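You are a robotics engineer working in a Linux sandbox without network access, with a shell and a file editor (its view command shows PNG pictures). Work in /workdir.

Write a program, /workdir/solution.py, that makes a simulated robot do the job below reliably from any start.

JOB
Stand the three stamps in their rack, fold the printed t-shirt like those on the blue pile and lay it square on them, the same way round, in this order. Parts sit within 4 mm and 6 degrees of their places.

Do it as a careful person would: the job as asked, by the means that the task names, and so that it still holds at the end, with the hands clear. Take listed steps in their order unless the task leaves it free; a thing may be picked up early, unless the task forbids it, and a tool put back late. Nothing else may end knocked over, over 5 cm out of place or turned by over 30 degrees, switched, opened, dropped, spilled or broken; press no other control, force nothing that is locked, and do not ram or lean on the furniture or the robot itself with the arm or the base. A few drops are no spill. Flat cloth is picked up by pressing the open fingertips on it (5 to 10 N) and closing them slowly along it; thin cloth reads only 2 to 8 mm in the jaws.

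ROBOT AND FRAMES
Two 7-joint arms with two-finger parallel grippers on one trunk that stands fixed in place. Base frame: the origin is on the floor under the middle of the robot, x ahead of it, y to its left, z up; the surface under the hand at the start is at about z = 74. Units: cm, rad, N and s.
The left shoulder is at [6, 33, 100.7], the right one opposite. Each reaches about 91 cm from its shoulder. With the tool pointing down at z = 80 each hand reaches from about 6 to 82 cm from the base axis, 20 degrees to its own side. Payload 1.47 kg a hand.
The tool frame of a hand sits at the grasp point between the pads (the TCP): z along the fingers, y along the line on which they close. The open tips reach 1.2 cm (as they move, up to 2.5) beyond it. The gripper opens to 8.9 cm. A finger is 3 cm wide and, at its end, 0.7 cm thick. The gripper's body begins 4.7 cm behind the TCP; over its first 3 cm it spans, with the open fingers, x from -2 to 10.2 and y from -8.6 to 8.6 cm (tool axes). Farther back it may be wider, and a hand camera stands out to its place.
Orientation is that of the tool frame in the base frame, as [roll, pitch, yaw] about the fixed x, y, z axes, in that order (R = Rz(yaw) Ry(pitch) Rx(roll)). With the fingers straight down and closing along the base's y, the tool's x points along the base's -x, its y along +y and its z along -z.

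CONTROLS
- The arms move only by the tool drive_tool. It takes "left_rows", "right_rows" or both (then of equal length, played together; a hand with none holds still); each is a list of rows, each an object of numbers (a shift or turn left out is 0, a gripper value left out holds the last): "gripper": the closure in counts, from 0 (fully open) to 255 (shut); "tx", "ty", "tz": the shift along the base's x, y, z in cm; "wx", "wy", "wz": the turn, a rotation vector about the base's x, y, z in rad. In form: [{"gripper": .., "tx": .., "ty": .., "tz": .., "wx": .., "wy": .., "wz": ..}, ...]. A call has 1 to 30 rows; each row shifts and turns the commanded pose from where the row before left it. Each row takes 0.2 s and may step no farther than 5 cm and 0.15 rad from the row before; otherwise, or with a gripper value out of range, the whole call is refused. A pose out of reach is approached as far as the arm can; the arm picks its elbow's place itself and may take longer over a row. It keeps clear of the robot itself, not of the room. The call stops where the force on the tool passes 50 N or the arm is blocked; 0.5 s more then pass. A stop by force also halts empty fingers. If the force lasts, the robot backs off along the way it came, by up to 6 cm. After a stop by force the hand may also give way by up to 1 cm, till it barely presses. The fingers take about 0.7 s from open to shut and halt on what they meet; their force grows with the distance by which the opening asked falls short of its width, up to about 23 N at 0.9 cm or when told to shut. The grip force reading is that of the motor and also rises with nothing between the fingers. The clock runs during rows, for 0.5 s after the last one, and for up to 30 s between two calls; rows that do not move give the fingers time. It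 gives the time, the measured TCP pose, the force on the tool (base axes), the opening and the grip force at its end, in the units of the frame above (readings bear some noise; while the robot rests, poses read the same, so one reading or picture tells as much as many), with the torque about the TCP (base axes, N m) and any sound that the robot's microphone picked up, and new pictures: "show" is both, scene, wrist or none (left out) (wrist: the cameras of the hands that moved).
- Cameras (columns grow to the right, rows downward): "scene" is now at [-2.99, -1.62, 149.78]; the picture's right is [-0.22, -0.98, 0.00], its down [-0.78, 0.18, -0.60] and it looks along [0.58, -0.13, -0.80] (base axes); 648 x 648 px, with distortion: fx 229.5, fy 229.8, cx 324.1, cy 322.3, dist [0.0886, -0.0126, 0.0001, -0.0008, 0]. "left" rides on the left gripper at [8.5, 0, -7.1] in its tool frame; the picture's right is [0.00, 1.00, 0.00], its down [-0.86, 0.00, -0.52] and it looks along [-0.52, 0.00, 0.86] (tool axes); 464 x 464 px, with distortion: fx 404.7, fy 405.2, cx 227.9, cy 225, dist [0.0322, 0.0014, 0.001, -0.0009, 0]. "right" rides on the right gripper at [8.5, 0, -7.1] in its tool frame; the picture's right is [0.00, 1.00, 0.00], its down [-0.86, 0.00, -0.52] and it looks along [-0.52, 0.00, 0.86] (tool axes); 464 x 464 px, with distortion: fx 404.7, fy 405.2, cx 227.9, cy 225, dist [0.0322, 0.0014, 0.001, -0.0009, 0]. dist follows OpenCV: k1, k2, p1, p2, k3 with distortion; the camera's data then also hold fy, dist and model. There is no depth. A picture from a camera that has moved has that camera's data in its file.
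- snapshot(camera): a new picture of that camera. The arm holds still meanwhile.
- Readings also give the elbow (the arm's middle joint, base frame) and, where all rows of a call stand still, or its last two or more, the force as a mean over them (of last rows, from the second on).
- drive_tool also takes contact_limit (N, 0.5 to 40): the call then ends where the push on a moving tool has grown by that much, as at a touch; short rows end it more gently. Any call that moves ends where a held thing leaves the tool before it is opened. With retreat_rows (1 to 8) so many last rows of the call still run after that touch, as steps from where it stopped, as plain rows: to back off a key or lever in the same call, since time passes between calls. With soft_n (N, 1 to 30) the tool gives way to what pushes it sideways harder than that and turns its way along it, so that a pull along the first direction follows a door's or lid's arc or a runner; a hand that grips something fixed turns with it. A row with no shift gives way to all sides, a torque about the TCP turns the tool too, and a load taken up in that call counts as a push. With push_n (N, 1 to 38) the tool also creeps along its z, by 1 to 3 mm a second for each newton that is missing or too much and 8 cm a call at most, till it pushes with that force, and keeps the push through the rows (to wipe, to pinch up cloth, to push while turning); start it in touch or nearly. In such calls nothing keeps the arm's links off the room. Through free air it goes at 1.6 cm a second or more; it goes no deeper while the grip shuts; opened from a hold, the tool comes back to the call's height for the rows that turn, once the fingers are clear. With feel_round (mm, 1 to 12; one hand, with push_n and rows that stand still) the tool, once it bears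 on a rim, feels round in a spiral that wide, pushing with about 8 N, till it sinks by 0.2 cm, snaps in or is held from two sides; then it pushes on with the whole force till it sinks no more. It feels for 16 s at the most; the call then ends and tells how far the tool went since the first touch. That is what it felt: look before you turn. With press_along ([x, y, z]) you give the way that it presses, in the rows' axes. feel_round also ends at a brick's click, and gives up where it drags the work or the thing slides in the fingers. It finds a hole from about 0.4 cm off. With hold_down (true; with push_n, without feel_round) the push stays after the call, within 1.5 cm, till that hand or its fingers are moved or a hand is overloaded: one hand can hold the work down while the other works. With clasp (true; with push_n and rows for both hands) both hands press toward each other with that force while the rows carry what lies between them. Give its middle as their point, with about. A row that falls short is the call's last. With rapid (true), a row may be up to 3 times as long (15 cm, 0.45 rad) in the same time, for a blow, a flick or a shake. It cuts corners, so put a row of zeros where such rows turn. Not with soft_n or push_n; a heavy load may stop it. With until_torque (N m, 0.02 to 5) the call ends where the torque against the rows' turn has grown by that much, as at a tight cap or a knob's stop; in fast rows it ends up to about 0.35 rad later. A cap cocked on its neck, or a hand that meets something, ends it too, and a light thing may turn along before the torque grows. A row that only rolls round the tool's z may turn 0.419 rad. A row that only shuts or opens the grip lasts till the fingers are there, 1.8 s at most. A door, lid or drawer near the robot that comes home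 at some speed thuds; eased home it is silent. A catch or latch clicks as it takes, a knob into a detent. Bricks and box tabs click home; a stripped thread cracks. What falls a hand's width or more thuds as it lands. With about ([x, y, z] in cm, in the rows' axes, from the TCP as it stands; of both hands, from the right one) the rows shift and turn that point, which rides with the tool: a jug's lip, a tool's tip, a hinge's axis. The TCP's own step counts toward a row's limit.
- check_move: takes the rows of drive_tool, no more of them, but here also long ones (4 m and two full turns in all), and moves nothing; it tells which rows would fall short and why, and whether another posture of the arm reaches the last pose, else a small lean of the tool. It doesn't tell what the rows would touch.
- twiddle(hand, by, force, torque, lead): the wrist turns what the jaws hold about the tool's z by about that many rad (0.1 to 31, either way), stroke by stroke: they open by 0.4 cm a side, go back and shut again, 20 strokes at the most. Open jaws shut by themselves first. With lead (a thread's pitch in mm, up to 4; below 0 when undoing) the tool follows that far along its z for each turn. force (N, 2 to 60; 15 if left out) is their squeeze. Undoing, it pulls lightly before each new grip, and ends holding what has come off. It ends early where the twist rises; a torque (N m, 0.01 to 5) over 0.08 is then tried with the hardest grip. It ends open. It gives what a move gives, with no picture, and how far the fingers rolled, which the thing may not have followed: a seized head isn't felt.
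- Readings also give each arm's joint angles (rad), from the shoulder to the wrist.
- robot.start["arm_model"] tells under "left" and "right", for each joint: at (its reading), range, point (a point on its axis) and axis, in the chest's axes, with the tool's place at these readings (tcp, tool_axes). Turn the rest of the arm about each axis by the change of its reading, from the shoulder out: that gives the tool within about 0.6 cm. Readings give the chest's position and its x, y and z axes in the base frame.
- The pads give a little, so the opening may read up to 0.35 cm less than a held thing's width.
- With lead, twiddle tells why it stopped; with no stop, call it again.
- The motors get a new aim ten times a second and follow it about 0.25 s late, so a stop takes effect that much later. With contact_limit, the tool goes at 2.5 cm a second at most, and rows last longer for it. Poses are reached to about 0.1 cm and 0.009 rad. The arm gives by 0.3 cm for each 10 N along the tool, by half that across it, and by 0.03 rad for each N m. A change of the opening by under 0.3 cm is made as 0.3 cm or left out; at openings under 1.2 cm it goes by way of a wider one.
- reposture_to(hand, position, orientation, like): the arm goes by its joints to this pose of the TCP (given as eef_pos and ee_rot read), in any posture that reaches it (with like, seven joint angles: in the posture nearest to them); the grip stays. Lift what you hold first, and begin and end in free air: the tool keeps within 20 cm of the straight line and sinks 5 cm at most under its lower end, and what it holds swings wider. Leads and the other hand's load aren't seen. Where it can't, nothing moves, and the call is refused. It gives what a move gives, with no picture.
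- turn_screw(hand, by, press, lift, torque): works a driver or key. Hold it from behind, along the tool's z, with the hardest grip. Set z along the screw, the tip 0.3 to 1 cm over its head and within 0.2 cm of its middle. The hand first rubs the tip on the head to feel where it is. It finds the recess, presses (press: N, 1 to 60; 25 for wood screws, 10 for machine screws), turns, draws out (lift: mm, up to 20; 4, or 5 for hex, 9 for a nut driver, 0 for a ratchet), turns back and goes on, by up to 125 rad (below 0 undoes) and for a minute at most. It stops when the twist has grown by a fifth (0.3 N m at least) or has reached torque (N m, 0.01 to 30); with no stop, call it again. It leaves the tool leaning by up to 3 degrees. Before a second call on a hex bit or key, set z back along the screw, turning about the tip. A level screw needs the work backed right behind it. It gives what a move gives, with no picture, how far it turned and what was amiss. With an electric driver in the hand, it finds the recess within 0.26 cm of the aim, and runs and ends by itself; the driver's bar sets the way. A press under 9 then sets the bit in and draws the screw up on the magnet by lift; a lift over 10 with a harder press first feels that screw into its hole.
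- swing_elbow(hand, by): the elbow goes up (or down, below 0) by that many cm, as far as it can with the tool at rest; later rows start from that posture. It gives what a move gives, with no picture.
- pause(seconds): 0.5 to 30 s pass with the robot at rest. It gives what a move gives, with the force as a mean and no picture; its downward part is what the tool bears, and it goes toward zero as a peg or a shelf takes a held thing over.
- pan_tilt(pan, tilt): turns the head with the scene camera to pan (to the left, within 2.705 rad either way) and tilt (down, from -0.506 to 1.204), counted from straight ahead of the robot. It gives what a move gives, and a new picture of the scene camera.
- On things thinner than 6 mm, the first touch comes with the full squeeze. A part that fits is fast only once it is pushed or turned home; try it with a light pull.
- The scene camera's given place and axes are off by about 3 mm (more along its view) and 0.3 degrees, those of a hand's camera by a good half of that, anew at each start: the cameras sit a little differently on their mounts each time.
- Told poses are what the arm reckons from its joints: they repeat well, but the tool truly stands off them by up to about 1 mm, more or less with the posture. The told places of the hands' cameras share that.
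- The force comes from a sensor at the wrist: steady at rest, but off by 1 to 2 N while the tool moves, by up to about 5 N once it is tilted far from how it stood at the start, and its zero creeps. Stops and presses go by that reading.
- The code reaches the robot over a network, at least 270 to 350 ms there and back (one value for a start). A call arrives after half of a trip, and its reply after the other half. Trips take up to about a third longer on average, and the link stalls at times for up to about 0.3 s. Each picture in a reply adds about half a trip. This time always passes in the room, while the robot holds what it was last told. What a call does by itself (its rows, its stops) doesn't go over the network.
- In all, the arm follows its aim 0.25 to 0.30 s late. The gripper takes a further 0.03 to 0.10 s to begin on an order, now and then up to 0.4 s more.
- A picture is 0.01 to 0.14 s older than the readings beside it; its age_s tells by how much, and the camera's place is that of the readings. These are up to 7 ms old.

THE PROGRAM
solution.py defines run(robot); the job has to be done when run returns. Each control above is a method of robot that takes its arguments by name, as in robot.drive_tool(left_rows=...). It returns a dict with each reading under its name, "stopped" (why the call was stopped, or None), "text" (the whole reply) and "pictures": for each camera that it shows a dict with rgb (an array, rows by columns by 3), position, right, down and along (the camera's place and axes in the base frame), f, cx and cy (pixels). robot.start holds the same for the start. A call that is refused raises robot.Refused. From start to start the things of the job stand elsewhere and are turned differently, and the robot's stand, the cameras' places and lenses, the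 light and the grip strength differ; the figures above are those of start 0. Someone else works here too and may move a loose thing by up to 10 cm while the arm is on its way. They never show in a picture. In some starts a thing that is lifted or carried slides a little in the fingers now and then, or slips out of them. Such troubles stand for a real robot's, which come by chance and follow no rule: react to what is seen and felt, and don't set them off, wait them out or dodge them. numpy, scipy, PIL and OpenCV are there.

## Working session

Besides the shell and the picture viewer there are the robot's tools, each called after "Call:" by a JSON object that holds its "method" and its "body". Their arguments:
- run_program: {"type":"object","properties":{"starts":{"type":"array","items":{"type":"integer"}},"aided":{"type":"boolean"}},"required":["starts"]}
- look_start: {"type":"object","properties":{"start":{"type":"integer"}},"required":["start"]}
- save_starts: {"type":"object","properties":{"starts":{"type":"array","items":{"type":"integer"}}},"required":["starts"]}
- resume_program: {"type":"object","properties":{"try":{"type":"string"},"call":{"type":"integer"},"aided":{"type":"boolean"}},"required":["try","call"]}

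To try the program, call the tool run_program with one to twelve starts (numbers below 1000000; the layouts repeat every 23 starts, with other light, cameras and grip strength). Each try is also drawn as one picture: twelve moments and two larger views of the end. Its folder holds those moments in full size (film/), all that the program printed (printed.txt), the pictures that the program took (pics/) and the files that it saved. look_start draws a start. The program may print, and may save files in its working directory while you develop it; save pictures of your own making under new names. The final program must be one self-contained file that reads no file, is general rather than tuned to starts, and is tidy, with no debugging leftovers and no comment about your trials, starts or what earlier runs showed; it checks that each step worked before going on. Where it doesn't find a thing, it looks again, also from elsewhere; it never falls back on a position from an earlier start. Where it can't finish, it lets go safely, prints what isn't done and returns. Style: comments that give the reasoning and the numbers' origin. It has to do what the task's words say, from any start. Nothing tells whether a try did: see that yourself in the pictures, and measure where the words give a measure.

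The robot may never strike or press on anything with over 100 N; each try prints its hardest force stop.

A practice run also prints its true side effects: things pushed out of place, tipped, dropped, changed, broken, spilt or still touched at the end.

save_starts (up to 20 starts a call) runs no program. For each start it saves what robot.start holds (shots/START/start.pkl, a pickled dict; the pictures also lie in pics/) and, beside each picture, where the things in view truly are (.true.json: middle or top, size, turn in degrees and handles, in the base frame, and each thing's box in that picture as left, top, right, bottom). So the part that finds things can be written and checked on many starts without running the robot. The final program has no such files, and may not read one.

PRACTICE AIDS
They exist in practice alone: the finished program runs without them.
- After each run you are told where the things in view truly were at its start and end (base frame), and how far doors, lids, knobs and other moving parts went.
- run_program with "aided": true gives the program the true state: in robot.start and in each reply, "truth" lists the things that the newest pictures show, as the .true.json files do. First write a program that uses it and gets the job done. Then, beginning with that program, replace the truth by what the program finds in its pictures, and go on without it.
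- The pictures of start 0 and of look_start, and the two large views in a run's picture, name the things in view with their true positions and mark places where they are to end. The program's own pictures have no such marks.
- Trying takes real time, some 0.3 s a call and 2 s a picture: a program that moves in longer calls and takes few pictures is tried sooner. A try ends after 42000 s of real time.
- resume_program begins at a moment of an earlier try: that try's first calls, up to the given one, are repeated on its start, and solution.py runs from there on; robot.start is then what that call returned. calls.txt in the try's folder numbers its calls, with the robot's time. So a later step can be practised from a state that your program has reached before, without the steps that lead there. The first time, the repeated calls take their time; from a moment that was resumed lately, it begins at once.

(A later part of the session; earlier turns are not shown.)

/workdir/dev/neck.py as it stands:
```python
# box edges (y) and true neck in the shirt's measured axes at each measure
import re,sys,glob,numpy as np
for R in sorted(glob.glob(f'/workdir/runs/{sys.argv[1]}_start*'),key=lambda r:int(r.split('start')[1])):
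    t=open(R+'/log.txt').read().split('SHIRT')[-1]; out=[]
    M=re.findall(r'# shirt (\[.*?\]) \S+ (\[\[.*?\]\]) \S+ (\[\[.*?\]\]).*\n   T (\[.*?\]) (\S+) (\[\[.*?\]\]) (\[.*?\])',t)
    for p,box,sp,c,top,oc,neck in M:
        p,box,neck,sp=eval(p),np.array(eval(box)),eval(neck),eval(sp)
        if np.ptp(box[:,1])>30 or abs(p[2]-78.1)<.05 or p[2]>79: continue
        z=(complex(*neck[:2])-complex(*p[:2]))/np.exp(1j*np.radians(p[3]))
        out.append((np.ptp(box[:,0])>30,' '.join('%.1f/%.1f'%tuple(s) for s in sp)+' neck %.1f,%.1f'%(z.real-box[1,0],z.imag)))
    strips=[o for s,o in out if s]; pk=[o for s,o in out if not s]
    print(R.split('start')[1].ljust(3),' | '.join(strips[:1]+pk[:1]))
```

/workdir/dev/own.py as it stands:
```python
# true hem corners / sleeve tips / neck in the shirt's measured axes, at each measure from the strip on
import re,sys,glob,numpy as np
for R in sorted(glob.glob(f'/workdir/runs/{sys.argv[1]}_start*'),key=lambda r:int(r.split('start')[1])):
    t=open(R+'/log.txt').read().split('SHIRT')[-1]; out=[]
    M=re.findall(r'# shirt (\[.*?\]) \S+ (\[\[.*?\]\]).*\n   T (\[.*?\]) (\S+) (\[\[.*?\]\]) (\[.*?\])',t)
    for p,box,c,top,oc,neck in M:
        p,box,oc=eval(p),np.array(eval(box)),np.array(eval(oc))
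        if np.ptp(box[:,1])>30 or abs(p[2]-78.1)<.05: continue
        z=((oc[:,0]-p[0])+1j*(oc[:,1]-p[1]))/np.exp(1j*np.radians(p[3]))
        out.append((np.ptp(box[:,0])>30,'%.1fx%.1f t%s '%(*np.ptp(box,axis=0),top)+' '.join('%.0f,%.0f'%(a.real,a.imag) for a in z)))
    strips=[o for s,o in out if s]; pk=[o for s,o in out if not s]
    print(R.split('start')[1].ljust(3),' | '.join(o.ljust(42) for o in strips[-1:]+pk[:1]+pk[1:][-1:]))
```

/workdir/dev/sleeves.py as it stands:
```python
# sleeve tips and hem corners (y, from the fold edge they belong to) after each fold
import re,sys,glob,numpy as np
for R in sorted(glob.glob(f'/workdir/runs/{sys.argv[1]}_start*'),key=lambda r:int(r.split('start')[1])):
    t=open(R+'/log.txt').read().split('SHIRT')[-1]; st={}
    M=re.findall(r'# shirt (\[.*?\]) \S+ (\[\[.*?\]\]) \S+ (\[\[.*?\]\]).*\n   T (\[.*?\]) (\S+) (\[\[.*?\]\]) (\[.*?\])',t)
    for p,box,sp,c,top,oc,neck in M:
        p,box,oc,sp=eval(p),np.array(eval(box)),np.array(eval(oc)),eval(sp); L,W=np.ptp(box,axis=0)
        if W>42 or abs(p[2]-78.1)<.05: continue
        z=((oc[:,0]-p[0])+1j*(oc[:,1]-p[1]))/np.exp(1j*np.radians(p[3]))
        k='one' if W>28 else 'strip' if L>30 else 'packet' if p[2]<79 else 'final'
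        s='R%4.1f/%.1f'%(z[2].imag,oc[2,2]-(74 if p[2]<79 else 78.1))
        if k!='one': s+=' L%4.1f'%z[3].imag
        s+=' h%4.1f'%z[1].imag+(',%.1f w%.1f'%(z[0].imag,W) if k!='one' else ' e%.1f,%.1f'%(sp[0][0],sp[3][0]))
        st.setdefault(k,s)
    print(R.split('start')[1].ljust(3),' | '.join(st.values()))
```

Call:
{"method": "run_program", "body": {"starts": [11,12,14,19,2,3,7,13,17,18,20,22], "aided": true}}

```text
start 11: the program ran to its end; ended at 504 s after 183 calls; force stops 0; side effects: none; picture: runs/018_start11/film.png
truly, at the start (base frame, cm): stamp rack middle [74.0, 19.0, 75.0], turned 53.0 degrees; carved stamp middle [49.0, -3.5, 76.3], turned -133.0 degrees; carved stamp middle [57.9, 0.8, 76.3], turned 102.0 degrees; carved stamp middle [68.4, -9.0, 76.3], turned 162.0 degrees; printed t-shirt middle [70.1, -30.0, 74.2], its own corners (two of the hem, then the upper outer ends) [[47.0, -13.3, 74.2], [47.0, -46.6, 74.2], [81.6, -55.2, 74.3], [81.6, -4.8, 74.3]], the middle of its top edge [90.4, -30.0, 74.2], 100% lying open
truly, at the end (base frame, cm): stamp rack middle [73.3, 18.9, 75.0], turned 53.0 degrees; carved stamp middle [78.4, 15.2, 77.3], turned -126.0 degrees; carved stamp middle [73.4, 18.9, 77.3], turned 53.0 degrees; carved stamp middle [68.4, 22.6, 77.3], turned -127.0 degrees; printed t-shirt middle [68.9, -67.9, 79.4], its own corners (two of the hem, then the upper outer ends) [[78.2, -65.6, 79.3], [78.3, -73.0, 79.0], [75.2, -66.4, 78.9], [72.9, -72.4, 79.6]], the middle of its top edge [79.6, -66.4, 78.5], 27% lying open; folded blue t-shirt middle [70.0, -69.1, 77.1], turned -95.0 degrees; folded blue t-shirt middle [71.0, -70.4, 75.0], turned -98.0 degrees

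start 12: the program ran to its end; ended at 504 s after 183 calls; force stops 0; side effects: none; picture: runs/018_start12/film.png
truly, at the start (base frame, cm): stamp rack middle [60.7, 19.5, 75.0], turned -86.0 degrees; carved stamp middle [54.4, -5.2, 76.3], turned 171.0 degrees; carved stamp middle [57.5, 3.8, 76.3], turned -52.0 degrees; carved stamp middle [65.1, 4.8, 76.3], turned 38.0 degrees; printed t-shirt middle [70.1, -30.0, 74.2], its own corners (two of the hem, then the upper outer ends) [[47.0, -13.3, 74.2], [47.0, -46.6, 74.2], [81.6, -55.2, 74.3], [81.6, -4.8, 74.3]], the middle of its top edge [90.4, -30.0, 74.2], 100% lying open
truly, at the end (base frame, cm): stamp rack middle [60.3, 19.8, 75.0], turned -86.0 degrees; carved stamp middle [54.2, 19.3, 77.3], turned -86.0 degrees; carved stamp middle [66.5, 20.1, 77.3], turned -86.0 degrees; carved stamp middle [60.4, 19.7, 77.3], turned 94.0 degrees; printed t-shirt middle [66.9, -69.9, 79.4], its own corners (two of the hem, then the upper outer ends) [[70.3, -67.3, 79.9], [74.2, -74.8, 79.1], [72.6, -67.2, 79.2], [71.0, -75.3, 80.1]], the middle of its top edge [77.9, -72.1, 78.3], 28% lying open; folded blue t-shirt middle [68.0, -69.5, 77.1], turned -92.0 degrees; folded blue t-shirt middle [69.1, -70.5, 75.0], turned -95.0 degrees

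start 14: the program ran to its end; ended at 508 s after 183 calls; force stops 0; side effects: none; picture: runs/018_start14/film.png
truly, at the start (base frame, cm): stamp rack middle [62.9, 20.0, 75.0], turned 112.0 degrees; carved stamp middle [47.5, 8.0, 76.3], turned -3.0 degrees; carved stamp middle [64.9, -4.1, 76.3], turned 113.0 degrees; carved stamp middle [54.3, -3.6, 76.3], turned 10.0 degrees; printed t-shirt middle [70.1, -30.0, 74.2], its own corners (two of the hem, then the upper outer ends) [[47.0, -13.3, 74.2], [47.0, -46.6, 74.2], [81.6, -55.2, 74.3], [81.6, -4.8, 74.3]], the middle of its top edge [90.4, -30.0, 74.2], 100% lying open
truly, at the end (base frame, cm): stamp rack middle [62.5, 20.2, 75.0], turned 112.0 degrees; carved stamp middle [62.6, 20.2, 77.3], turned -67.0 degrees; carved stamp middle [68.3, 22.5, 77.3], turned 111.0 degrees; carved stamp middle [56.9, 17.8, 77.3], turned 112.0 degrees; printed t-shirt middle [58.1, -67.4, 79.3], its own corners (two of the hem, then the upper outer ends) [[65.0, -62.0, 79.0], [66.8, -70.3, 78.9], [63.6, -64.3, 78.6], [64.1, -71.5, 79.8]], the middle of its top edge [69.7, -66.1, 78.3], 29% lying open; folded blue t-shirt middle [59.5, -67.7, 77.1], turned -85.0 degrees; folded blue t-shirt middle [60.9, -68.1, 75.0], turned -87.0 degrees

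start 19: the program ran to its end; ended at 479 s after 173 calls; force stops 0; side effects: none; picture: runs/018_start19/film.png
truly, at the start (base frame, cm): stamp rack middle [60.5, 28.7, 75.0], turned 131.0 degrees; carved stamp middle [49.3, 2.3, 76.3], turned 140.0 degrees; carved stamp middle [71.6, 10.0, 76.3], turned -158.0 degrees; carved stamp middle [67.9, -2.6, 76.3], turned 103.0 degrees; printed t-shirt middle [70.1, -25.0, 74.2], its own corners (two of the hem, then the upper outer ends) [[47.0, -8.3, 74.2], [47.0, -41.6, 74.2], [81.6, -50.2, 74.3], [81.6, 0.2, 74.3]], the middle of its top edge [90.4, -25.0, 74.2], 100% lying open
truly, at the end (base frame, cm): stamp rack middle [59.9, 28.7, 75.0], turned 130.0 degrees; carved stamp middle [60.1, 28.7, 77.3], turned 130.0 degrees; carved stamp middle [55.3, 24.7, 77.3], turned 131.0 degrees; carved stamp middle [64.7, 32.7, 77.3], turned 130.0 degrees; printed t-shirt middle [66.2, -65.7, 79.5], its own corners (two of the hem, then the upper outer ends) [[72.7, -65.1, 79.3], [72.0, -73.0, 79.4], [71.9, -64.7, 79.1], [69.1, -71.2, 80.4]], the middle of its top edge [76.8, -69.2, 78.3], 27% lying open; folded blue t-shirt middle [67.7, -65.5, 77.1], turned -102.0 degrees; folded blue t-shirt middle [68.6, -66.8, 75.0], turned -104.0 degrees

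start 2: the program ran to its end; ended at 472 s after 173 calls; force stops 0; side effects: none; picture: runs/018_start2/film.png
truly, at the start (base frame, cm): stamp rack middle [73.5, 23.8, 75.0], turned -161.0 degrees; carved stamp middle [58.0, 36.3, 76.3], turned -142.0 degrees; carved stamp middle [43.6, 17.3, 76.3], turned -40.0 degrees; carved stamp middle [63.2, 20.9, 76.3], turned 4.0 degrees; printed t-shirt middle [65.1, -15.0, 74.2], its own corners (two of the hem, then the upper outer ends) [[42.0, 1.7, 74.2], [42.0, -31.6, 74.2], [76.6, -40.2, 74.3], [76.6, 10.2, 74.3]], the middle of its top edge [85.4, -15.0, 74.2], 100% lying open; folded blue t-shirt middle [56.2, -48.6, 77.1], turned -95.0 degrees
truly, at the end (base frame, cm): stamp rack middle [72.8, 23.9, 75.0], turned -159.0 degrees; carved stamp middle [70.6, 29.6, 77.3], turned -160.0 degrees; carved stamp middle [75.0, 18.0, 77.3], turned 22.0 degrees; carved stamp middle [72.8, 23.8, 77.3], turned 20.0 degrees; printed t-shirt middle [55.0, -48.1, 79.3], its own corners (two of the hem, then the upper outer ends) [[61.4, -43.8, 79.3], [63.7, -52.0, 79.0], [61.2, -45.4, 79.4], [58.8, -52.5, 79.6]], the middle of its top edge [66.3, -46.7, 78.3], 28% lying open; folded blue t-shirt middle [56.2, -48.6, 77.1], turned -95.0 degrees; folded blue t-shirt middle [57.2, -49.9, 75.0], turned -98.0 degrees

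start 3: the program ran to its end; ended at 511 s after 189 calls; force stops 0; side effects: none; picture: runs/018_start3/film.png
truly, at the start (base frame, cm): stamp rack middle [66.5, 21.9, 75.0], turned -172.0 degrees; carved stamp middle [53.7, 10.3, 76.3], turned 59.0 degrees; carved stamp middle [51.5, 27.2, 76.3], turned 165.0 degrees; carved stamp middle [43.0, 14.1, 76.3], turned -87.0 degrees; printed t-shirt middle [65.1, -15.0, 74.2], its own corners (two of the hem, then the upper outer ends) [[42.0, 1.7, 74.2], [42.0, -31.6, 74.2], [76.6, -40.2, 74.3], [76.6, 10.2, 74.3]], the middle of its top edge [85.4, -15.0, 74.2], 100% lying open
truly, at the end (base frame, cm): stamp rack middle [66.3, 22.0, 75.0], turned -172.0 degrees; carved stamp middle [66.4, 22.0, 77.3], turned 8.0 degrees; carved stamp middle [67.3, 15.9, 77.3], turned -172.0 degrees; carved stamp middle [65.6, 28.2, 77.3], turned 7.0 degrees; printed t-shirt middle [61.9, -54.3, 79.4], its own corners (two of the hem, then the upper outer ends) [[72.0, -49.9, 78.9], [70.2, -57.7, 79.3], [67.9, -51.9, 78.6], [64.7, -59.6, 79.6]], the middle of its top edge [72.7, -56.1, 78.3], 27% lying open; folded blue t-shirt middle [63.3, -53.8, 77.1], turned -93.0 degrees; folded blue t-shirt middle [64.4, -54.9, 75.0], turned -95.0 degrees

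start 7: the program ran to its end; ended at 439 s after 163 calls; force stops 0; side effects: none; picture: runs/018_start7/film.png
truly, at the start (base frame, cm): stamp rack middle [54.9, 11.7, 75.0], turned -85.0 degrees; carved stamp middle [38.0, 11.6, 76.3], turned -103.0 degrees; carved stamp middle [40.2, -4.3, 76.3], turned 2.0 degrees; carved stamp middle [51.1, -10.3, 76.3], turned -4.0 degrees; printed t-shirt middle [60.1, -30.0, 74.2], its own corners (two of the hem, then the upper outer ends) [[37.0, -13.3, 74.2], [37.0, -46.6, 74.2], [71.6, -55.2, 74.3], [71.6, -4.8, 74.3]], the middle of its top edge [80.4, -30.0, 74.2], 100% lying open
truly, at the end (base frame, cm): stamp rack middle [54.1, 12.2, 75.0], turned -85.0 degrees; carved stamp middle [60.4, 12.7, 77.3], turned -85.0 degrees; carved stamp middle [48.0, 11.6, 77.3], turned 96.0 degrees; carved stamp middle [54.2, 12.1, 77.3], turned 96.0 degrees; printed t-shirt middle [52.4, -66.7, 79.3], its own corners (two of the hem, then the upper outer ends) [[62.2, -65.9, 79.0], [60.5, -72.2, 79.1], [57.3, -63.4, 79.1], [54.8, -72.3, 79.5]], the middle of its top edge [63.6, -69.5, 78.3], 28% lying open; folded blue t-shirt middle [54.0, -66.6, 77.1], turned -101.0 degrees; folded blue t-shirt middle [54.8, -67.9, 75.0], turned -104.0 degrees

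start 13: the program ran to its end; ended at 450 s after 163 calls; force stops 0; side effects: none; picture: runs/018_start13/film.png
truly, at the start (base frame, cm): stamp rack middle [67.7, 10.6, 75.0], turned -88.0 degrees; carved stamp middle [59.9, 20.1, 76.3], turned -46.0 degrees; carved stamp middle [45.5, -6.5, 76.3], turned 19.0 degrees; carved stamp middle [58.3, -0.7, 76.3], turned -76.0 degrees; printed t-shirt middle [60.1, -30.0, 74.2], its own corners (two of the hem, then the upper outer ends) [[37.0, -13.3, 74.2], [37.0, -46.6, 74.2], [71.6, -55.2, 74.3], [71.6, -4.8, 74.3]], the middle of its top edge [80.4, -30.0, 74.2], 100% lying open
truly, at the end (base frame, cm): stamp rack middle [67.3, 10.9, 75.0], turned -89.0 degrees; carved stamp middle [73.6, 10.9, 77.3], turned -89.0 degrees; carved stamp middle [61.2, 10.7, 77.3], turned 91.0 degrees; carved stamp middle [67.4, 10.8, 77.3], turned -89.0 degrees; printed t-shirt middle [49.9, -71.5, 79.4], its own corners (two of the hem, then the upper outer ends) [[54.9, -65.2, 78.9], [58.6, -71.7, 79.1], [53.0, -67.4, 78.7], [56.6, -72.0, 79.6]], the middle of its top edge [60.2, -64.8, 78.3], 29% lying open; folded blue t-shirt middle [52.3, -71.2, 77.1], turned -63.0 degrees; folded blue t-shirt middle [53.6, -71.8, 75.0], turned -65.0 degrees

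start 17: the program ran to its end; ended at 509 s after 198 calls; force stops 0; side effects: none; picture: runs/018_start17/film.png
truly, at the start (base frame, cm): stamp rack middle [64.4, 28.6, 75.0], turned -5.0 degrees; carved stamp middle [55.9, 32.5, 76.3], turned -2.0 degrees; carved stamp middle [42.4, 20.5, 76.3], turned 58.0 degrees; carved stamp middle [54.0, 17.4, 76.3], turned 122.0 degrees; printed t-shirt middle [65.1, -10.0, 74.2], its own corners (two of the hem, then the upper outer ends) [[42.0, 6.7, 74.2], [42.0, -26.6, 74.2], [76.6, -35.2, 74.3], [76.6, 15.2, 74.3]], the middle of its top edge [85.4, -10.0, 74.2], 100% lying open
truly, at the end (base frame, cm): stamp rack middle [64.1, 28.6, 75.0], turned -5.0 degrees; carved stamp middle [63.6, 22.4, 77.3], turned -4.0 degrees; carved stamp middle [64.2, 28.7, 77.3], turned -4.0 degrees; carved stamp middle [64.7, 34.8, 77.3], turned 175.0 degrees; printed t-shirt middle [54.9, -46.5, 79.4], its own corners (two of the hem, then the upper outer ends) [[61.8, -39.9, 78.9], [63.9, -48.4, 79.1], [60.5, -44.6, 79.1], [60.5, -50.0, 79.5]], the middle of its top edge [66.0, -42.6, 79.0], 28% lying open; folded blue t-shirt middle [56.6, -46.6, 77.1], turned -79.0 degrees; folded blue t-shirt middle [58.0, -46.5, 75.0], turned -82.0 degrees

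start 18: the program ran to its end; ended at 449 s after 163 calls; force stops 0; side effects: none; picture: runs/018_start18/film.png
truly, at the start (base frame, cm): stamp rack middle [69.3, 17.2, 75.0], turned -102.0 degrees; carved stamp middle [47.3, 26.8, 76.3], turned 33.0 degrees; carved stamp middle [50.7, -2.2, 76.3], turned -55.0 degrees; carved stamp middle [41.4, 2.5, 76.3], turned -160.0 degrees; printed t-shirt middle [60.1, -25.0, 74.2], its own corners (two of the hem, then the upper outer ends) [[37.0, -8.3, 74.2], [37.0, -41.6, 74.2], [71.6, -50.2, 74.3], [71.6, 0.2, 74.3]], the middle of its top edge [80.4, -25.0, 74.2], 100% lying open
truly, at the end (base frame, cm): stamp rack middle [68.9, 17.8, 75.0], turned -103.0 degrees; carved stamp middle [69.0, 17.7, 77.3], turned 77.0 degrees; carved stamp middle [75.0, 16.3, 77.3], turned -104.0 degrees; carved stamp middle [62.9, 19.1, 77.3], turned -102.0 degrees; printed t-shirt middle [55.8, -65.0, 79.4], its own corners (two of the hem, then the upper outer ends) [[62.3, -64.6, 79.4], [63.5, -70.6, 79.1], [61.3, -65.4, 78.8], [58.4, -70.3, 79.5]], the middle of its top edge [66.4, -68.8, 78.3], 27% lying open; folded blue t-shirt middle [57.4, -64.9, 77.1], turned -102.0 degrees; folded blue t-shirt middle [58.2, -66.2, 75.0], turned -105.0 degrees

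start 20: the program ran to its end; ended at 597 s after 208 calls; force stops 0; side effects: none; picture: runs/018_start20/film.png
truly, at the start (base frame, cm): stamp rack middle [65.5, 32.0, 75.0], turned 27.0 degrees; carved stamp middle [38.5, 33.8, 76.3], turned 22.0 degrees; carved stamp middle [53.2, 17.2, 76.3], turned -131.0 degrees; carved stamp middle [42.7, 10.9, 76.3], turned -99.0 degrees; printed t-shirt middle [60.1, -10.0, 74.2], its own corners (two of the hem, then the upper outer ends) [[37.0, 6.7, 74.2], [37.0, -26.6, 74.2], [71.6, -35.2, 74.3], [71.6, 15.2, 74.3]], the middle of its top edge [80.4, -10.0, 74.2], 100% lying open
truly, at the end (base frame, cm): stamp rack middle [65.1, 32.1, 75.0], turned 28.0 degrees; carved stamp middle [62.2, 37.6, 77.3], turned 26.0 degrees; carved stamp middle [65.1, 32.1, 77.3], turned -153.0 degrees; carved stamp middle [68.0, 26.6, 77.3], turned -152.0 degrees; printed t-shirt middle [60.7, -48.5, 79.4], its own corners (two of the hem, then the upper outer ends) [[70.6, -47.7, 78.9], [67.9, -54.4, 78.9], [65.1, -50.0, 78.7], [64.6, -53.9, 79.6]], the middle of its top edge [71.2, -52.4, 78.3], 27% lying open; folded blue t-shirt middle [62.3, -48.4, 77.1], turned -104.0 degrees; folded blue t-shirt middle [63.0, -49.6, 75.0], turned -106.0 degrees

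start 22: the program ran to its end; ended at 456 s after 163 calls; force stops 0; side effects: none; picture: runs/018_start22/film.png
truly, at the start (base frame, cm): stamp rack middle [62.8, 26.8, 75.0], turned -74.0 degrees; carved stamp middle [60.0, 6.9, 76.3], turned 127.0 degrees; carved stamp middle [51.1, 5.1, 76.3], turned -57.0 degrees; carved stamp middle [41.7, 3.8, 76.3], turned 88.0 degrees; printed t-shirt middle [60.1, -20.0, 74.2], its own corners (two of the hem, then the upper outer ends) [[37.0, -3.3, 74.2], [37.0, -36.6, 74.2], [71.6, -45.2, 74.3], [71.6, 5.2, 74.3]], the middle of its top edge [80.4, -20.0, 74.2], 100% lying open
truly, at the end (base frame, cm): stamp rack middle [62.4, 27.0, 75.0], turned -74.0 degrees; carved stamp middle [68.5, 28.7, 77.3], turned 106.0 degrees; carved stamp middle [62.5, 27.0, 77.3], turned -74.0 degrees; carved stamp middle [56.5, 25.3, 77.3], turned 107.0 degrees; printed t-shirt middle [60.3, -58.8, 79.5], its own corners (two of the hem, then the upper outer ends) [[67.3, -53.3, 79.1], [67.9, -63.2, 79.8], [65.1, -55.1, 79.4], [63.8, -63.2, 80.3]], the middle of its top edge [71.4, -59.5, 78.3], 27% lying open; folded blue t-shirt middle [61.1, -58.6, 77.1], turned -89.0 degrees; folded blue t-shirt middle [62.2, -59.3, 75.0], turned -91.0 degrees
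```

```bash
cd /workdir/dev; python own.py 018; python sleeves.py 018; python neck.py 018; grep -H "lies on\|Looking\|TROUBLE\|Error\|Trouble:" ../runs/018_*/log.txt | sed 's/.*018_//; s/\/log.txt//' | cut -c1-170; python st.py 018 all 2 8; cp a.png final018.png
```

```text
2   35.5x19.3 t77.2 -12,4 -12,-4 6,5 5,-4      | 22.1x20.1 t77.7 9,4 9,-5 9,3 7,-5          | 22.7x20.6 t81.5 10,3 12,-5 10,2 7,-5      
3   35.5x18.1 t78.1 -13,5 -11,-2 6,3 6,-5      | 22.4x18.9 t77.8 11,6 11,-2 9,3 7,-4        | 22.2x19.7 t81.6 13,7 12,-1 9,4 7,-4       
7   35.0x18.7 t77.1 -11,3 -11,-4 7,5 6,-5      | 22.3x19.0 t78.2 12,3 11,-4 7,4 7,-5        | 22.5x19.6 t82.2 13,4 13,-3 8,5 7,-4       
11  34.5x18.2 t77.3 -10,3 -11,-4 6,2 6,-5      | 22.8x18.6 t77.7 11,2 10,-5 8,1 6,-5        | 22.0x20.3 t82.6 13,1 13,-6 10,0 7,-5      
12  34.8x18.6 t77.5 -10,2 -12,-5 6,5 7,-6      | 22.9x18.8 t78.0 6,2 9,-4 8,2 7,-5          | 22.5x19.0 t82.3 6,3 11,-4 8,3 8,-5        
13  35.7x18.8 t77.9 -11,2 -12,-5 6,1 7,-5      | 22.6x19.8 t78.0 9,3 9,-5 7,1 8,-4          | 23.3x20.0 t82.1 10,3 10,-5 7,2 8,-4       
14  34.8x18.7 t78.4 -12,6 -11,-4 6,2 7,-6      | 23.1x19.9 t77.9 8,5 9,-4 7,3 7,-5          | 22.8x19.7 t81.6 10,4 11,-4 9,2 8,-5       
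17  36.0x19.7 t77.6 -11,4 -12,-6 6,0 7,-6      | 22.9x20.2 t77.4 10,4 10,-6 8,-1 7,-6       | 22.9x19.7 t82.2 12,4 11,-5 9,-1 8,-6      
18  35.6x18.5 t77.2 -12,2 -11,-4 6,2 7,-5      | 22.3x19.1 t77.6 8,3 10,-3 8,1 7,-4         | 22.3x19.4 t81.6 10,3 13,-2 9,2 8,-4       
19  35.6x18.6 t78.1 -11,3 -12,-5 7,2 7,-5      | 22.6x19.1 t78.0 8,3 9,-5 8,3 7,-5          | 22.1x19.4 t82.1 9,3 11,-5 8,3 8,-4        
20  34.9x19.1 t77.7 -10,4 -10,-4 6,-0 7,-5     | 22.7x19.4 t77.7 11,4 11,-4 7,-0 8,-4       | 22.5x19.3 t82.2 13,4 12,-3 8,0 9,-3       
22  36.1x19.1 t77.3 -12,5 -12,-5 6,3 6,-5      | 22.2x19.8 t77.8 9,6 10,-4 8,4 7,-4         | 22.1x19.7 t81.6 11,6 11,-4 8,4 7,-4       
2   R 5.5/0.1 h-3.0 e-8.8,-8.9 | R 4.8/0.1 L-4.1 h-4.2,3.4 w19.1 | R 2.6/1.5 L-4.6 h-4.5,4.2 w20.1 | R 1.9/1.3 L-5.1 h-4.8,3.5 w20.6
3   R 4.0/0.1 h-1.7 e-8.4,-8.4 | R 2.9/0.1 L-5.0 h-2.3,4.2 w18.0 | R 3.4/0.5 L-4.4 h-2.0,5.7 w18.9 | R 4.1/0.5 L-4.0 h-1.4,6.6 w19.7
7   R 5.8/0.1 h-2.8 e-8.7,-8.7 | R 5.4/0.1 L-4.5 h-4.3,3.4 w18.6 | R 4.3/0.9 L-4.8 h-4.0,3.4 w19.0 | R 4.8/1.0 L-4.5 h-3.0,3.5 w19.6
11  R 3.9/0.1 h-4.3 e-8.7,-8.5 | R 2.7/0.1 L-4.9 h-4.6,3.4 w18.1 | R 1.4/1.3 L-5.1 h-5.0,1.9 w18.6 | R 0.4/0.8 L-5.3 h-6.4,0.9 w20.3
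12  R 4.8/0.7 h-3.5 e-8.8,-8.8 | R 4.8/0.1 L-5.3 h-4.5,3.8 w19.4 | R 2.2/1.0 L-5.5 h-4.0,2.3 w18.8 | R 3.3/1.1 L-4.9 h-4.0,2.9 w19.0
13  R 4.1/0.1 h-2.8 e-8.7,-8.7 | R 2.6/0.1 L-4.6 h-4.3,2.7 w18.6 | R 1.4/0.9 L-4.1 h-4.9,2.8 w19.8 | R 1.7/0.6 L-4.1 h-4.9,2.6 w20.0
14  R 3.9/0.1 h-3.6 e-9.1,-8.7 | R 2.7/0.1 L-5.0 h-3.0,6.8 w18.2 | R 2.7/1.4 L-4.8 h-4.1,5.0 w19.9 | R 2.3/0.5 L-4.9 h-4.1,4.4 w19.7
17  R 1.9/0.1 h-3.2 e-9.3,-9.6 | R 0.6/0.1 L-5.9 h-4.6,4.9 w19.2 | R-0.9/0.8 L-5.9 h-5.9,4.2 w20.2 | R-0.7/1.0 L-5.9 h-5.2,3.5 w19.7
18  R 2.7/0.1 h-3.3 e-8.7,-8.7 | R 1.9/0.1 L-4.7 h-3.3,2.8 w18.1 | R 1.3/1.4 L-4.3 h-3.1,2.5 w19.1 | R 2.0/0.7 L-3.5 h-2.2,3.1 w19.4
19  R 4.7/0.1 h-3.6 e-8.6,-8.4 | R 3.4/0.1 L-4.1 h-4.6,3.1 w18.2 | R 2.7/1.9 L-4.5 h-5.1,3.0 w19.1 | R 2.7/1.0 L-4.3 h-5.3,2.5 w19.4
20  R 2.2/0.1 h-5.1 e-8.6,-8.5 | R 1.2/0.1 L-4.8 h-4.8,5.2 w18.4 | R-0.1/0.6 L-4.2 h-3.9,4.3 w19.4 | R 0.4/0.6 L-3.5 h-2.9,4.3 w19.3
22  R 4.0/0.1 h-4.5 e-8.3,-8.4 | R 3.7/0.1 L-4.7 h-5.7,4.0 w18.9 | R 4.0/1.4 L-4.0 h-4.2,6.1 w19.8 | R 4.2/1.3 L-3.9 h-4.0,5.9 w19.7
2   -9.7/9.1 -9.3/9.2 -9.3/9.0 -9.3/8.8 -9.3/8.9 neck -1.1,0.2 | -9.7/9.1 -10.0/9.2 -10.5/9.6 neck -1.2,0.5
3   -8.8/9.2 -8.6/9.0 -8.4/8.9 -8.4/8.8 -8.5/9.2 neck -1.0,0.1 | -8.4/9.2 -8.5/9.8 -9.0/9.9 neck -1.1,0.6
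7   -9.5/8.9 -9.2/8.8 -9.0/8.6 -9.0/8.3 -9.1/8.6 neck -0.9,0.2 | -9.3/9.1 -9.2/8.9 -9.5/9.5 neck -0.8,0.2
11  -8.9/8.8 -8.7/8.9 -8.8/8.9 -8.8/8.8 -9.0/8.9 neck -0.8,0.1 | -8.8/9.0 -9.1/9.1 -8.8/9.4 neck -1.0,0.3
12  -9.6/9.7 -9.3/9.2 -9.4/8.8 -9.2/8.7 -9.0/8.9 neck -0.8,0.2 | -9.5/8.9 -9.6/8.8 -9.7/8.9 neck -1.3,0.2
13  -9.4/8.7 -9.4/9.1 -8.9/9.1 -9.2/8.9 -9.3/8.6 neck -0.5,-0.1 | -9.3/9.2 -9.6/9.4 -9.9/9.6 neck -1.3,0.1
14  -8.9/9.1 -8.8/8.8 -8.8/9.0 -8.8/8.8 -8.8/8.9 neck -0.7,0.3 | -9.1/9.3 -9.2/10.5 -9.3/9.4 neck -1.4,0.1
17  -10.3/8.5 -10.3/8.7 -10.4/8.6 -10.3/8.4 -10.2/8.3 neck -1.2,0.7 | -10.6/8.8 -10.6/8.9 -10.7/9.0 neck -1.0,0.4
18  -8.8/9.0 -8.8/9.1 -8.9/9.1 -8.8/9.1 -8.7/9.2 neck -0.8,-0.1 | -8.9/9.5 -9.0/9.5 -9.2/9.7 neck -1.4,0.4
19  -8.8/8.8 -8.8/8.9 -8.9/8.9 -8.9/9.1 -8.9/9.0 neck -0.9,0.4 | -9.2/9.1 -9.1/9.1 -9.6/9.5 neck -1.2,-0.2
20  -8.7/9.1 -9.0/9.2 -9.0/9.1 -9.0/9.2 -9.1/9.3 neck -0.7,-0.1 | -9.1/9.2 -9.2/9.5 -9.5/9.8 neck -1.3,-0.3
22  -9.1/9.7 -8.5/9.4 -8.3/9.3 -8.3/9.2 -8.4/9.0 neck -0.8,-0.1 | -8.6/9.7 -8.7/10.1 -9.2/10.1 neck -1.3,0.2
start11:@30 [82|61] drive l:[73.43, 19.01, 79.44] F[-0.2, -0.2, 0.7] w2.01 e[33, 28, 113] j[0.1, 1.0, 0.1, 1.1, -0.1, 1.1, -0.4] left stopped in row 25 (left hand): the f
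start11:<run_path>.Trouble: the t-shirt is not neat on the pile, with its edges up to 2.1 cm and its size 1.4 cm beyond the pile's, turned by 10 degrees
start12:@30 [80|58] drive l:[60.33, 19.69, 79.56] F[-0.3, -0.1, 0.5] w2.0 e[24, 26, 123] j[0.4, 0.5, -0.2, 1.9, 0.2, 0.8, 0.2] left stopped in row 25 (left hand): the for
start12:@44 [117|87] drive l:[53.98, 19.33, 79.52] F[0.0, -0.1, 0.5] w2.0 e[20, 26, 126] j[0.6, 0.4, -0.3, 2.1, 0.2, 0.7, 0.2] left stopped in row 25 (left hand): the for
start12:The t-shirt lies on the pile, with its edges up to 1.0 cm and its size 0.1 cm beyond the pile's, turned by 5 degrees.
start13:@16 [41|31] drive l:[73.32, 10.82, 79.75] F[0.0, 0.4, 0.4] w2.0 e[31, 27, 115] j[0.2, 0.9, 0.2, 1.3, -0.3, 0.8, 0.5] left stopped in row 25 (left hand): the force
start13:@30 [79|59] drive l:[67.34, 10.68, 79.58] F[0.2, 0.2, 1.3] w2.0 e[29, 24, 117] j[0.4, 0.8, -0.0, 1.3, 0.0, 1.0, 0.4] left stopped in row 24 (left hand): the force
start13:@44 [116|88] drive l:[61.02, 10.64, 79.55] F[-0.4, 0.6, 1.2] w2.0 e[25, 23, 121] j[0.5, 0.6, -0.1, 1.7, 0.1, 0.8, 0.3] left stopped in row 25 (left hand): the for
start13:The t-shirt lies on the pile, with its edges up to 1.5 cm and its size 1.1 cm beyond the pile's, turned by 4 degrees.
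start14:@16 [42|30] drive l:[68.51, 22.51, 79.49] F[0.0, 0.0, 0.1] w1.99 e[29, 28, 119] j[0.2, 0.8, -0.1, 1.5, 0.1, 0.9, 0.5] left stopped in row 25 (left hand): the forc
start14:@30 [81|59] drive l:[62.77, 20.34, 79.57] F[0.0, -0.2, 0.6] w2.79 e[26, 29, 122] j[0.2, 0.6, 0.0, 1.8, -0.0, 0.8, -0.9] left stopped in row 25 (left hand): the fo
start14:@44 [119|90] drive l:[56.89, 17.89, 79.51] F[-0.1, 0.5, 0.1] w1.99 e[22, 25, 125] j[0.6, 0.5, -0.3, 2.0, 0.2, 0.7, 0.5] left stopped in row 25 (left hand): the fo
start14:The t-shirt lies on the pile, with its edges up to 0.9 cm and its size 0.8 cm beyond the pile's, turned by 4 degrees.
start17:@16 [39|29] drive l:[65.01, 34.65, 79.49] F[-0.3, 0.0, 0.5] w2.81 e[27, 32, 122] j[0.1, 0.6, -0.2, 1.7, 0.1, 0.8, -0.2] left stopped in row 25 (left hand): the fo
start17:@30 [75|55] drive l:[63.78, 22.32, 79.54] F[-0.1, -0.2, 0.4] w2.81 e[26, 30, 122] j[0.2, 0.6, 0.0, 1.7, -0.0, 0.8, 0.1] left stopped in row 25 (left hand): the fo
start17:@55 [137|102] drive l:[55.66, 31.02, 77.7] F[0.0, -0.7, 0.0] w4.61 e[22, 32, 126] j[0.1, 0.4, -0.0, 2.1, 0.0, 0.6, 1.5] stopped in row 19 (left hand): the force o
start17:@69 [173|135] drive l:[64.37, 28.64, 79.53] F[0.5, -0.5, -0.1] w2.81 e[27, 31, 122] j[0.1, 0.6, -0.0, 1.7, 0.0, 0.8, -0.0] left stopped in row 25 (left hand): the
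start17:The t-shirt lies on the pile, with its edges up to 1.4 cm and its size 0.8 cm beyond the pile's, turned by 5 degrees.
start18:@16 [49|37] drive l:[75.01, 16.18, 79.77] F[-0.1, -0.3, 0.4] w1.99 e[32, 28, 115] j[0.2, 0.9, 0.1, 1.3, -0.1, 0.8, 0.1] left stopped in row 25 (left hand): the fo
start18:@30 [86|65] drive l:[69.02, 17.64, 79.59] F[-0.2, -0.3, 0.5] w1.99 e[30, 26, 117] j[0.3, 0.8, -0.1, 1.4, 0.1, 1.0, 0.0] left stopped in row 25 (left hand): the fo
start18:@44 [125|96] drive l:[62.86, 19.25, 79.5] F[-0.5, -0.3, 0.6] w1.99 e[25, 24, 122] j[0.5, 0.6, -0.4, 1.7, 0.3, 0.8, -0.1] left stopped in row 25 (left hand): the f
start18:The t-shirt lies on the pile, with its edges up to 1.4 cm and its size 0.5 cm beyond the pile's, turned by 6 degrees.
start19:@16 [42|31] drive l:[64.77, 32.48, 79.7] F[0.4, -0.3, 0.4] w2.01 e[25, 28, 123] j[0.4, 0.5, -0.3, 1.9, 0.1, 0.6, 0.7] left stopped in row 25 (left hand): the forc
start19:@30 [81|60] drive l:[60.28, 28.81, 79.57] F[-0.2, -0.2, 0.6] w2.81 e[24, 33, 124] j[-0.0, 0.5, 0.1, 1.9, -0.1, 0.7, -0.7] left stopped in row 24 (left hand): the 
start19:@44 [122|92] drive l:[55.26, 24.73, 79.57] F[-0.2, -0.6, 0.3] w2.81 e[21, 32, 126] j[0.0, 0.4, 0.2, 2.1, -0.1, 0.7, -0.6] left stopped in row 24 (left hand): the 
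start19:The t-shirt lies on the pile, with its edges up to 1.2 cm and its size 0.5 cm beyond the pile's, turned by 4 degrees.
start2:@16 [44|32] drive l:[74.9, 17.82, 79.7] F[-0.2, 0.0, 0.3] w2.81 e[31, 26, 115] j[0.3, 0.9, -0.0, 1.3, -0.1, 0.8, 0.7] left stopped in row 25 (left hand): the force
start2:@30 [82|60] drive l:[72.99, 23.8, 79.57] F[-0.3, -0.4, 0.4] w2.81 e[32, 30, 115] j[0.1, 0.9, 0.0, 1.2, -0.0, 1.0, 0.5] left stopped in row 25 (left hand): the forc
start2:<run_path>.Trouble: the t-shirt is not neat on the pile, with its edges up to 1.9 cm and its size 1.7 cm beyond the pile's, turned by 8 degrees
start20:@18 [55|38] drive l:[42.49, 12.97, 79.13] F[0.0, 0.5, 0.6] w1.99 e[14, 29, 129] j[0.5, 0.1, 0.0, 2.4, -0.0, 0.6, 0.3] stopped in row 20 (left hand): the force on 
start20:@32 [99|71] drive l:[68.17, 26.59, 79.58] F[0.5, 0.0, 0.4] w1.99 e[29, 31, 119] j[0.1, 0.7, -0.0, 1.5, 0.0, 0.9, -1.0] left stopped in row 24 (left hand): the for
start20:@61 [180|140] drive l:[58.67, 15.56, 79.3] F[-0.3, 0.4, 0.5] w2.79 e[23, 26, 124] j[0.4, 0.5, -0.1, 1.9, 0.1, 0.8, -0.5] stopped in row 20 (left hand): the force 
start20:@75 [223|181] drive l:[65.31, 32.17, 80.08] F[-0.3, -0.6, -0.3] w2.79 e[27, 28, 121] j[0.3, 0.6, -0.4, 1.7, 0.3, 0.9, 0.3] left stopped in row 23 (left hand): the
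start20:@89 [267|224] drive l:[62.24, 37.6, 79.48] F[0.2, -0.6, 0.1] w2.79 e[26, 23, 120] j[-2.5, -0.7, 2.3, 1.8, 0.7, 0.9, -0.1] left stopped in row 25 (left hand): the 
start20:The t-shirt lies on the pile, with its edges up to 1.2 cm and its size 0.4 cm beyond the pile's, turned by 4 degrees.
start22:@16 [41|31] drive l:[68.64, 28.57, 79.57] F[-0.5, -0.1, 0.7] w1.99 e[29, 31, 119] j[0.1, 0.7, -0.0, 1.5, 0.0, 0.9, 0.3] left stopped in row 25 (left hand): the fo
start22:@30 [86|63] drive l:[62.64, 26.88, 79.55] F[0.0, 0.0, 0.0] w1.99 e[25, 29, 123] j[0.3, 0.6, -0.2, 1.8, 0.1, 0.8, 0.3] left stopped in row 25 (left hand): the forc
start22:@44 [129|97] drive l:[56.4, 25.22, 79.51] F[-0.1, 0.2, 0.3] w1.99 e[21, 29, 126] j[0.3, 0.4, -0.2, 2.1, 0.1, 0.7, 0.4] left stopped in row 25 (left hand): the for
start22:The t-shirt lies on the pile, with its edges up to 0.5 cm and its size 0.8 cm beyond the pile's, turned by 0 degrees.
start3:@18 [44|32] drive l:[54.66, 10.09, 78.9] F[0.2, -0.2, 0.4] w1.99 e[23, 27, 124] j[0.3, 0.5, 0.2, 2.0, -0.1, 0.7, -0.0] stopped in row 21 (left hand): the force on 
start3:@32 [81|60] drive l:[67.43, 15.82, 79.45] F[-0.2, -0.3, 0.4] w2.79 e[29, 28, 118] j[0.2, 0.8, 0.1, 1.4, -0.1, 0.9, 0.5] left stopped in row 25 (left hand): the for
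start3:@46 [120|90] drive l:[66.53, 21.76, 79.52] F[0.1, -0.6, 0.4] w1.99 e[29, 32, 120] j[-0.0, 0.7, 0.2, 1.6, -0.2, 0.9, -1.1] left stopped in row 24 (left hand): the f
start3:@60 [159|125] drive l:[65.73, 28.25, 79.48] F[0.1, -0.1, 0.2] w2.79 e[27, 28, 121] j[0.3, 0.7, -0.3, 1.7, 0.2, 0.9, 0.1] left stopped in row 25 (left hand): the fo
start3:The t-shirt lies on the pile, with its edges up to 1.3 cm and its size 0.8 cm beyond the pile's, turned by 5 degrees.
start7:@16 [41|30] drive l:[60.96, 12.35, 79.5] F[-0.3, 0.0, 0.4] w2.01 e[25, 25, 122] j[0.4, 0.6, -0.1, 1.7, 0.1, 0.8, 0.4] left stopped in row 25 (left hand): the force
start7:@30 [80|58] drive l:[54.6, 12.01, 79.56] F[-0.3, 0.0, -0.5] w2.01 e[20, 23, 125] j[0.7, 0.5, -0.3, 2.0, 0.2, 0.7, 0.4] left stopped in row 25 (left hand): the forc
start7:@44 [117|89] drive l:[48.02, 11.56, 79.51] F[-0.4, -0.1, 0.6] w2.01 e[17, 25, 127] j[0.7, 0.3, -0.2, 2.2, 0.1, 0.6, 0.5] left stopped in row 24 (left hand): the fo
start7:The t-shirt lies on the pile, with its edges up to 1.2 cm and its size 0.7 cm beyond the pile's, turned by 2 degrees.
```

View /workdir/dev/a.png

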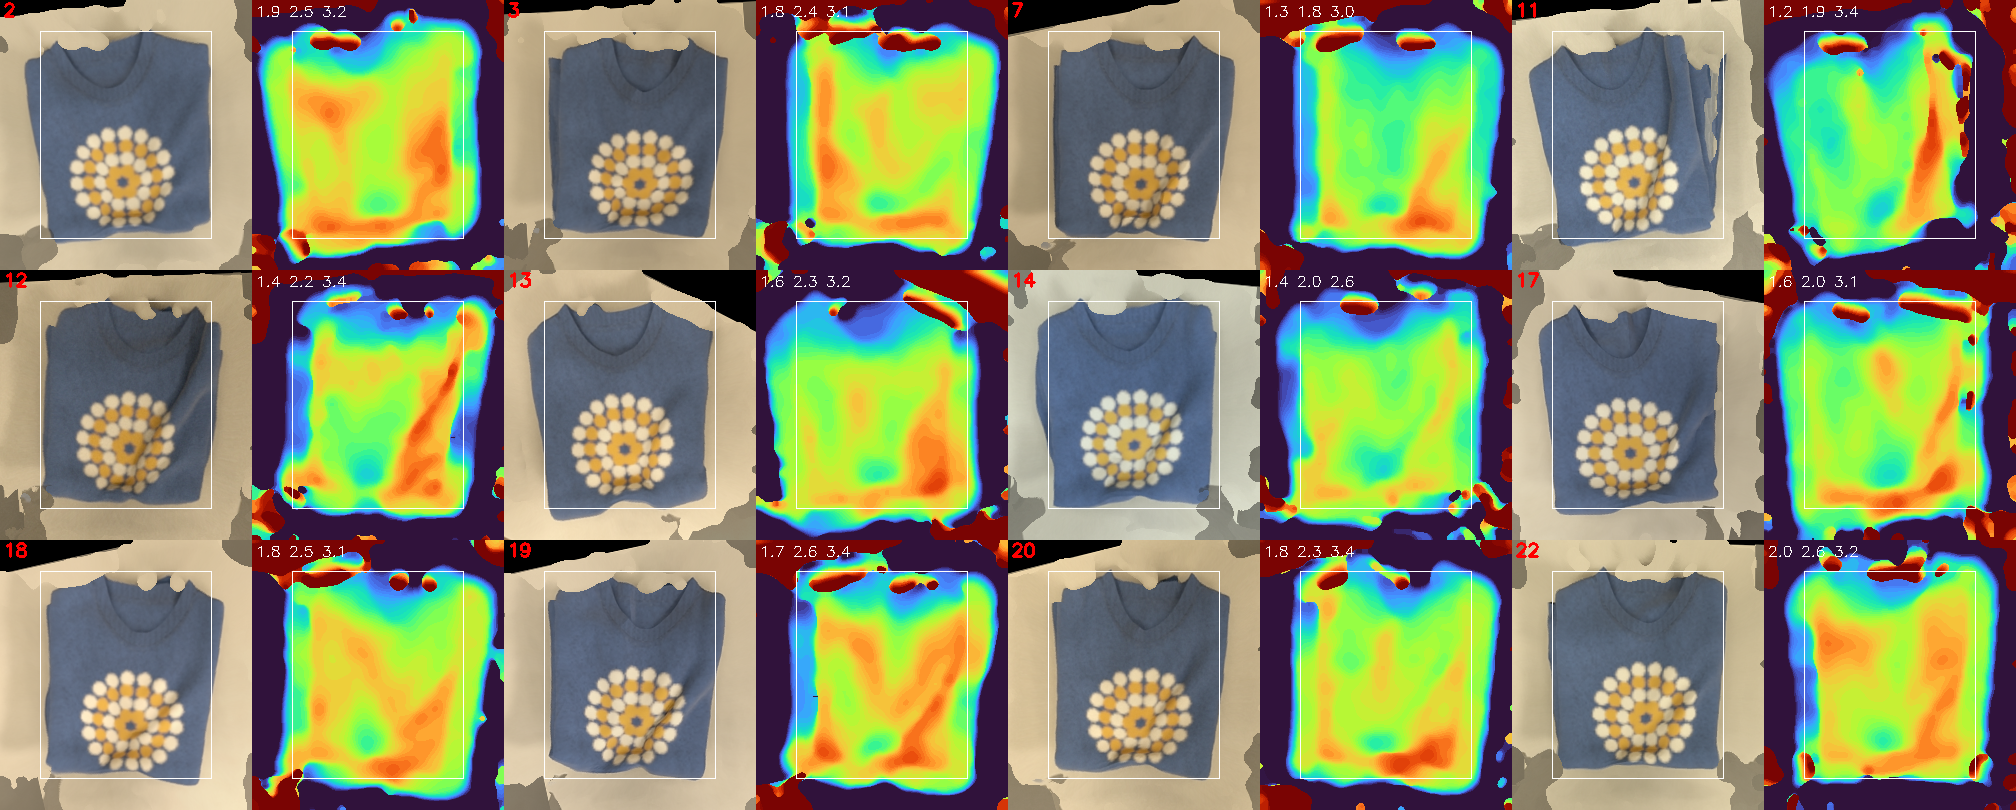

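```bash
cd /workdir/dev; python st.py 018 all 1 8; python track.py 018 all | grep -v "tip.* -3\.[0-9] w\|c  *-\?[0-9.]*, [3-6][0-9]\." | cut -c1-150
```

```text
== 2 pile [56.2, -48.6] -5.0 lean slide 14.0 beside [28.91, 7.42, -2.1] 19.25
155 tip  25.2,  5.9 27.5 w8.9 | c  27.8,  6.8 hem  32.3, 13.4  35.2,  5.1 neck  38.1, 11.6 ax  25 top 77.8 pile   0.0,  0.0 0
166 tip  -4.2, -0.2 31.0 w8.8 | c  -1.2,  0.4 hem   4.8,  5.2   7.8, -2.7 neck   9.9,  2.8 ax  12 top 81.5 pile   0.0,  0.0 0
== 3 pile [63.4, -53.8] -2.0 lean slide 34.0 beside [28.71, 11.41, -2.1] 33.0
171 tip  20.2,  9.9 26.6 w8.9 | c  28.0, 10.5 hem  32.5, 19.7  36.3, 12.8 neck  37.8, 16.6 ax  32 top 78.2 pile   0.0,  0.0 0
182 tip  -4.1, -0.1 31.1 w8.9 | c  -1.5, -0.6 hem   8.5,  4.2   6.9, -3.7 neck   9.4, -2.0 ax  -7 top 81.6 pile  -0.1, -0.0 -1
== 7 pile [54.0, -66.6] -11.0 lean slide 22.0 beside [28.01, 11.48, -2.1] 32.0
145 tip  22.5,  9.4 27.0 w8.9 | c  27.1, 10.3 hem  33.1, 17.7  36.3, 11.2 neck  37.3, 16.6 ax  32 top 78.4 pile   0.0,  0.0 0
156 tip  -4.4, -0.6 30.9 w8.9 | c  -1.6, -0.4 hem   7.9,  2.3   7.4, -4.3 neck  10.0, -1.0 ax  -3 top 82.2 pile   0.0,  0.0 0
== 11 pile [70.0, -69.1] -5.0 lean slide 26.0 beside [18.45, 24.28, -2.1] 72.0
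165 tip  10.3, 22.6 26.5 w8.8 | c  18.0, 23.0 hem  18.9, 31.6  24.9, 28.8 neck  21.4, 34.5 ax  74 top 77.7 pile   0.0,  0.0 0
176 tip  -4.3, -0.2 31.0 w8.9 | c  -1.2,  1.1 hem   7.9,  4.2   8.6, -3.2 neck   9.3,  3.5 ax  13 top 82.6 pile   0.0,  0.0 0
== 12 pile [68.0, -69.5] -2.0 lean slide 26.0 beside [19.37, 22.31, -2.1] 56.75
165 tip  12.8, 21.5 26.6 w8.8 | c  19.0, 21.1 hem  18.6, 25.1  25.5, 24.4 neck  25.3, 31.2 ax  58 top 78.2 pile   0.0,  0.0 0
176 tip  -4.2, -0.1 31.0 w8.8 | c  -1.1, -0.4 hem   2.2,  2.3   6.4, -5.1 neck  10.0, -2.3 ax  -9 top 82.3 pile   0.0,  0.0 0
== 13 pile [52.3, -71.2] 27.0 lean slide 0.26 beside [28.11, 7.34, -2.1] 12.0
145 tip  25.8,  7.6 27.3 w8.9 | c  26.5,  7.1 hem  32.6, 11.6  34.2,  4.2 neck  38.7,  9.9 ax  13 top 78.6 pile   0.0,  0.0 0
156 tip  -3.7,  1.2 31.0 w8.9 | c  -2.3,  0.8 hem   5.0,  4.2   5.4, -3.3 neck   9.9,  2.1 ax   6 top 82.1 pile   0.0,  0.0 0
== 14 pile [59.5, -67.7] 5.0 lean slide 28.0 beside [29.14, 7.74, -2.1] 22.5
165 tip  20.9,  8.6 26.6 w8.9 | c  28.2,  7.0 hem  32.4, 13.5  36.4,  5.8 neck  39.2, 11.5 ax  23 top 77.8 pile   0.0,  0.0 0
176 tip  -3.9,  0.4 31.1 w8.9 | c  -1.4,  0.4 hem   6.0,  5.2   7.0, -3.2 neck  10.3,  0.7 ax   1 top 81.6 pile   0.0,  0.0 0
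== 17 pile [56.6, -46.6] 11.0 lean slide 14.0 beside [29.18, 7.45, -2.1] 19.25
180 tip  25.3,  6.9 27.3 w8.8 | c  27.6,  6.4 hem  33.3, 14.1  36.1,  4.5 neck  38.8, 11.8 ax  26 top 77.5 pile   0.0,  0.0 0
191 tip  -4.2,  0.6 31.0 w8.8 | c  -1.6,  0.4 hem   6.4,  5.6   6.8, -3.2 neck  10.0,  2.1 ax   8 top 82.2 pile   0.0,  0.0 0
== 18 pile [57.4, -64.9] -12.0 lean slide 26.0 beside [27.31, 15.08, -2.1] 41.5
145 tip  21.7, 13.1 27.1 w8.8 | c  26.6, 14.0 hem  29.2, 19.4  33.9, 16.2 neck  35.0, 21.9 ax  43 top 77.8 pile   0.0,  0.0 0
156 tip  -4.0, -0.4 31.0 w8.8 | c  -1.5, -0.4 hem   4.7,  1.3   7.2, -4.3 neck   9.6, -1.9 ax  -8 top 81.6 pile   0.0,  0.0 0
== 19 pile [67.8, -65.5] -12.0 lean slide 28.0 beside [17.84, 23.45, -2.1] 64.75
155 tip  10.5, 21.4 26.5 w8.9 | c  17.1, 22.4 hem  17.1, 28.6  24.5, 26.3 neck  22.1, 32.9 ax  64 top 78.5 pile   0.0,  0.0 0
166 tip  -4.3, -0.5 31.0 w8.9 | c  -1.5, -0.5 hem   4.7,  1.4   5.7, -6.5 neck   9.6, -1.7 ax  -6 top 82.1 pile  -0.1, -0.0 0
== 20 pile [62.3, -48.4] -14.0 lean slide 32.0 beside [27.32, 15.16, -2.1] 40.75
190 tip  19.3, 12.3 26.6 w8.9 | c  26.5, 14.3 hem  29.9, 22.9  35.3, 17.0 neck  35.6, 22.0 ax  40 top 77.9 pile   0.0,  0.0 0
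201 tip  -3.9, -0.4 31.0 w8.9 | c  -1.5, -0.5 hem   7.9,  2.7   6.9, -4.5 neck   9.6, -1.7 ax  -6 top 82.2 pile   0.0,  0.0 0
== 22 pile [61.1, -58.6] 1.0 lean slide 30.0 beside [28.83, 7.46, -2.1] 21.25
145 tip  20.4,  7.7 26.6 w8.9 | c  27.8,  6.9 hem  31.1, 14.2  36.1,  5.4 neck  38.3, 11.0 ax  21 top 77.9 pile   0.0,  0.0 0
156 tip  -3.9,  0.0 31.0 w8.9 | c  -0.8, -0.2 hem   6.3,  5.2   6.7, -4.7 neck  10.3, -1.1 ax  -5 top 81.6 pile   0.0,  0.0 0
```

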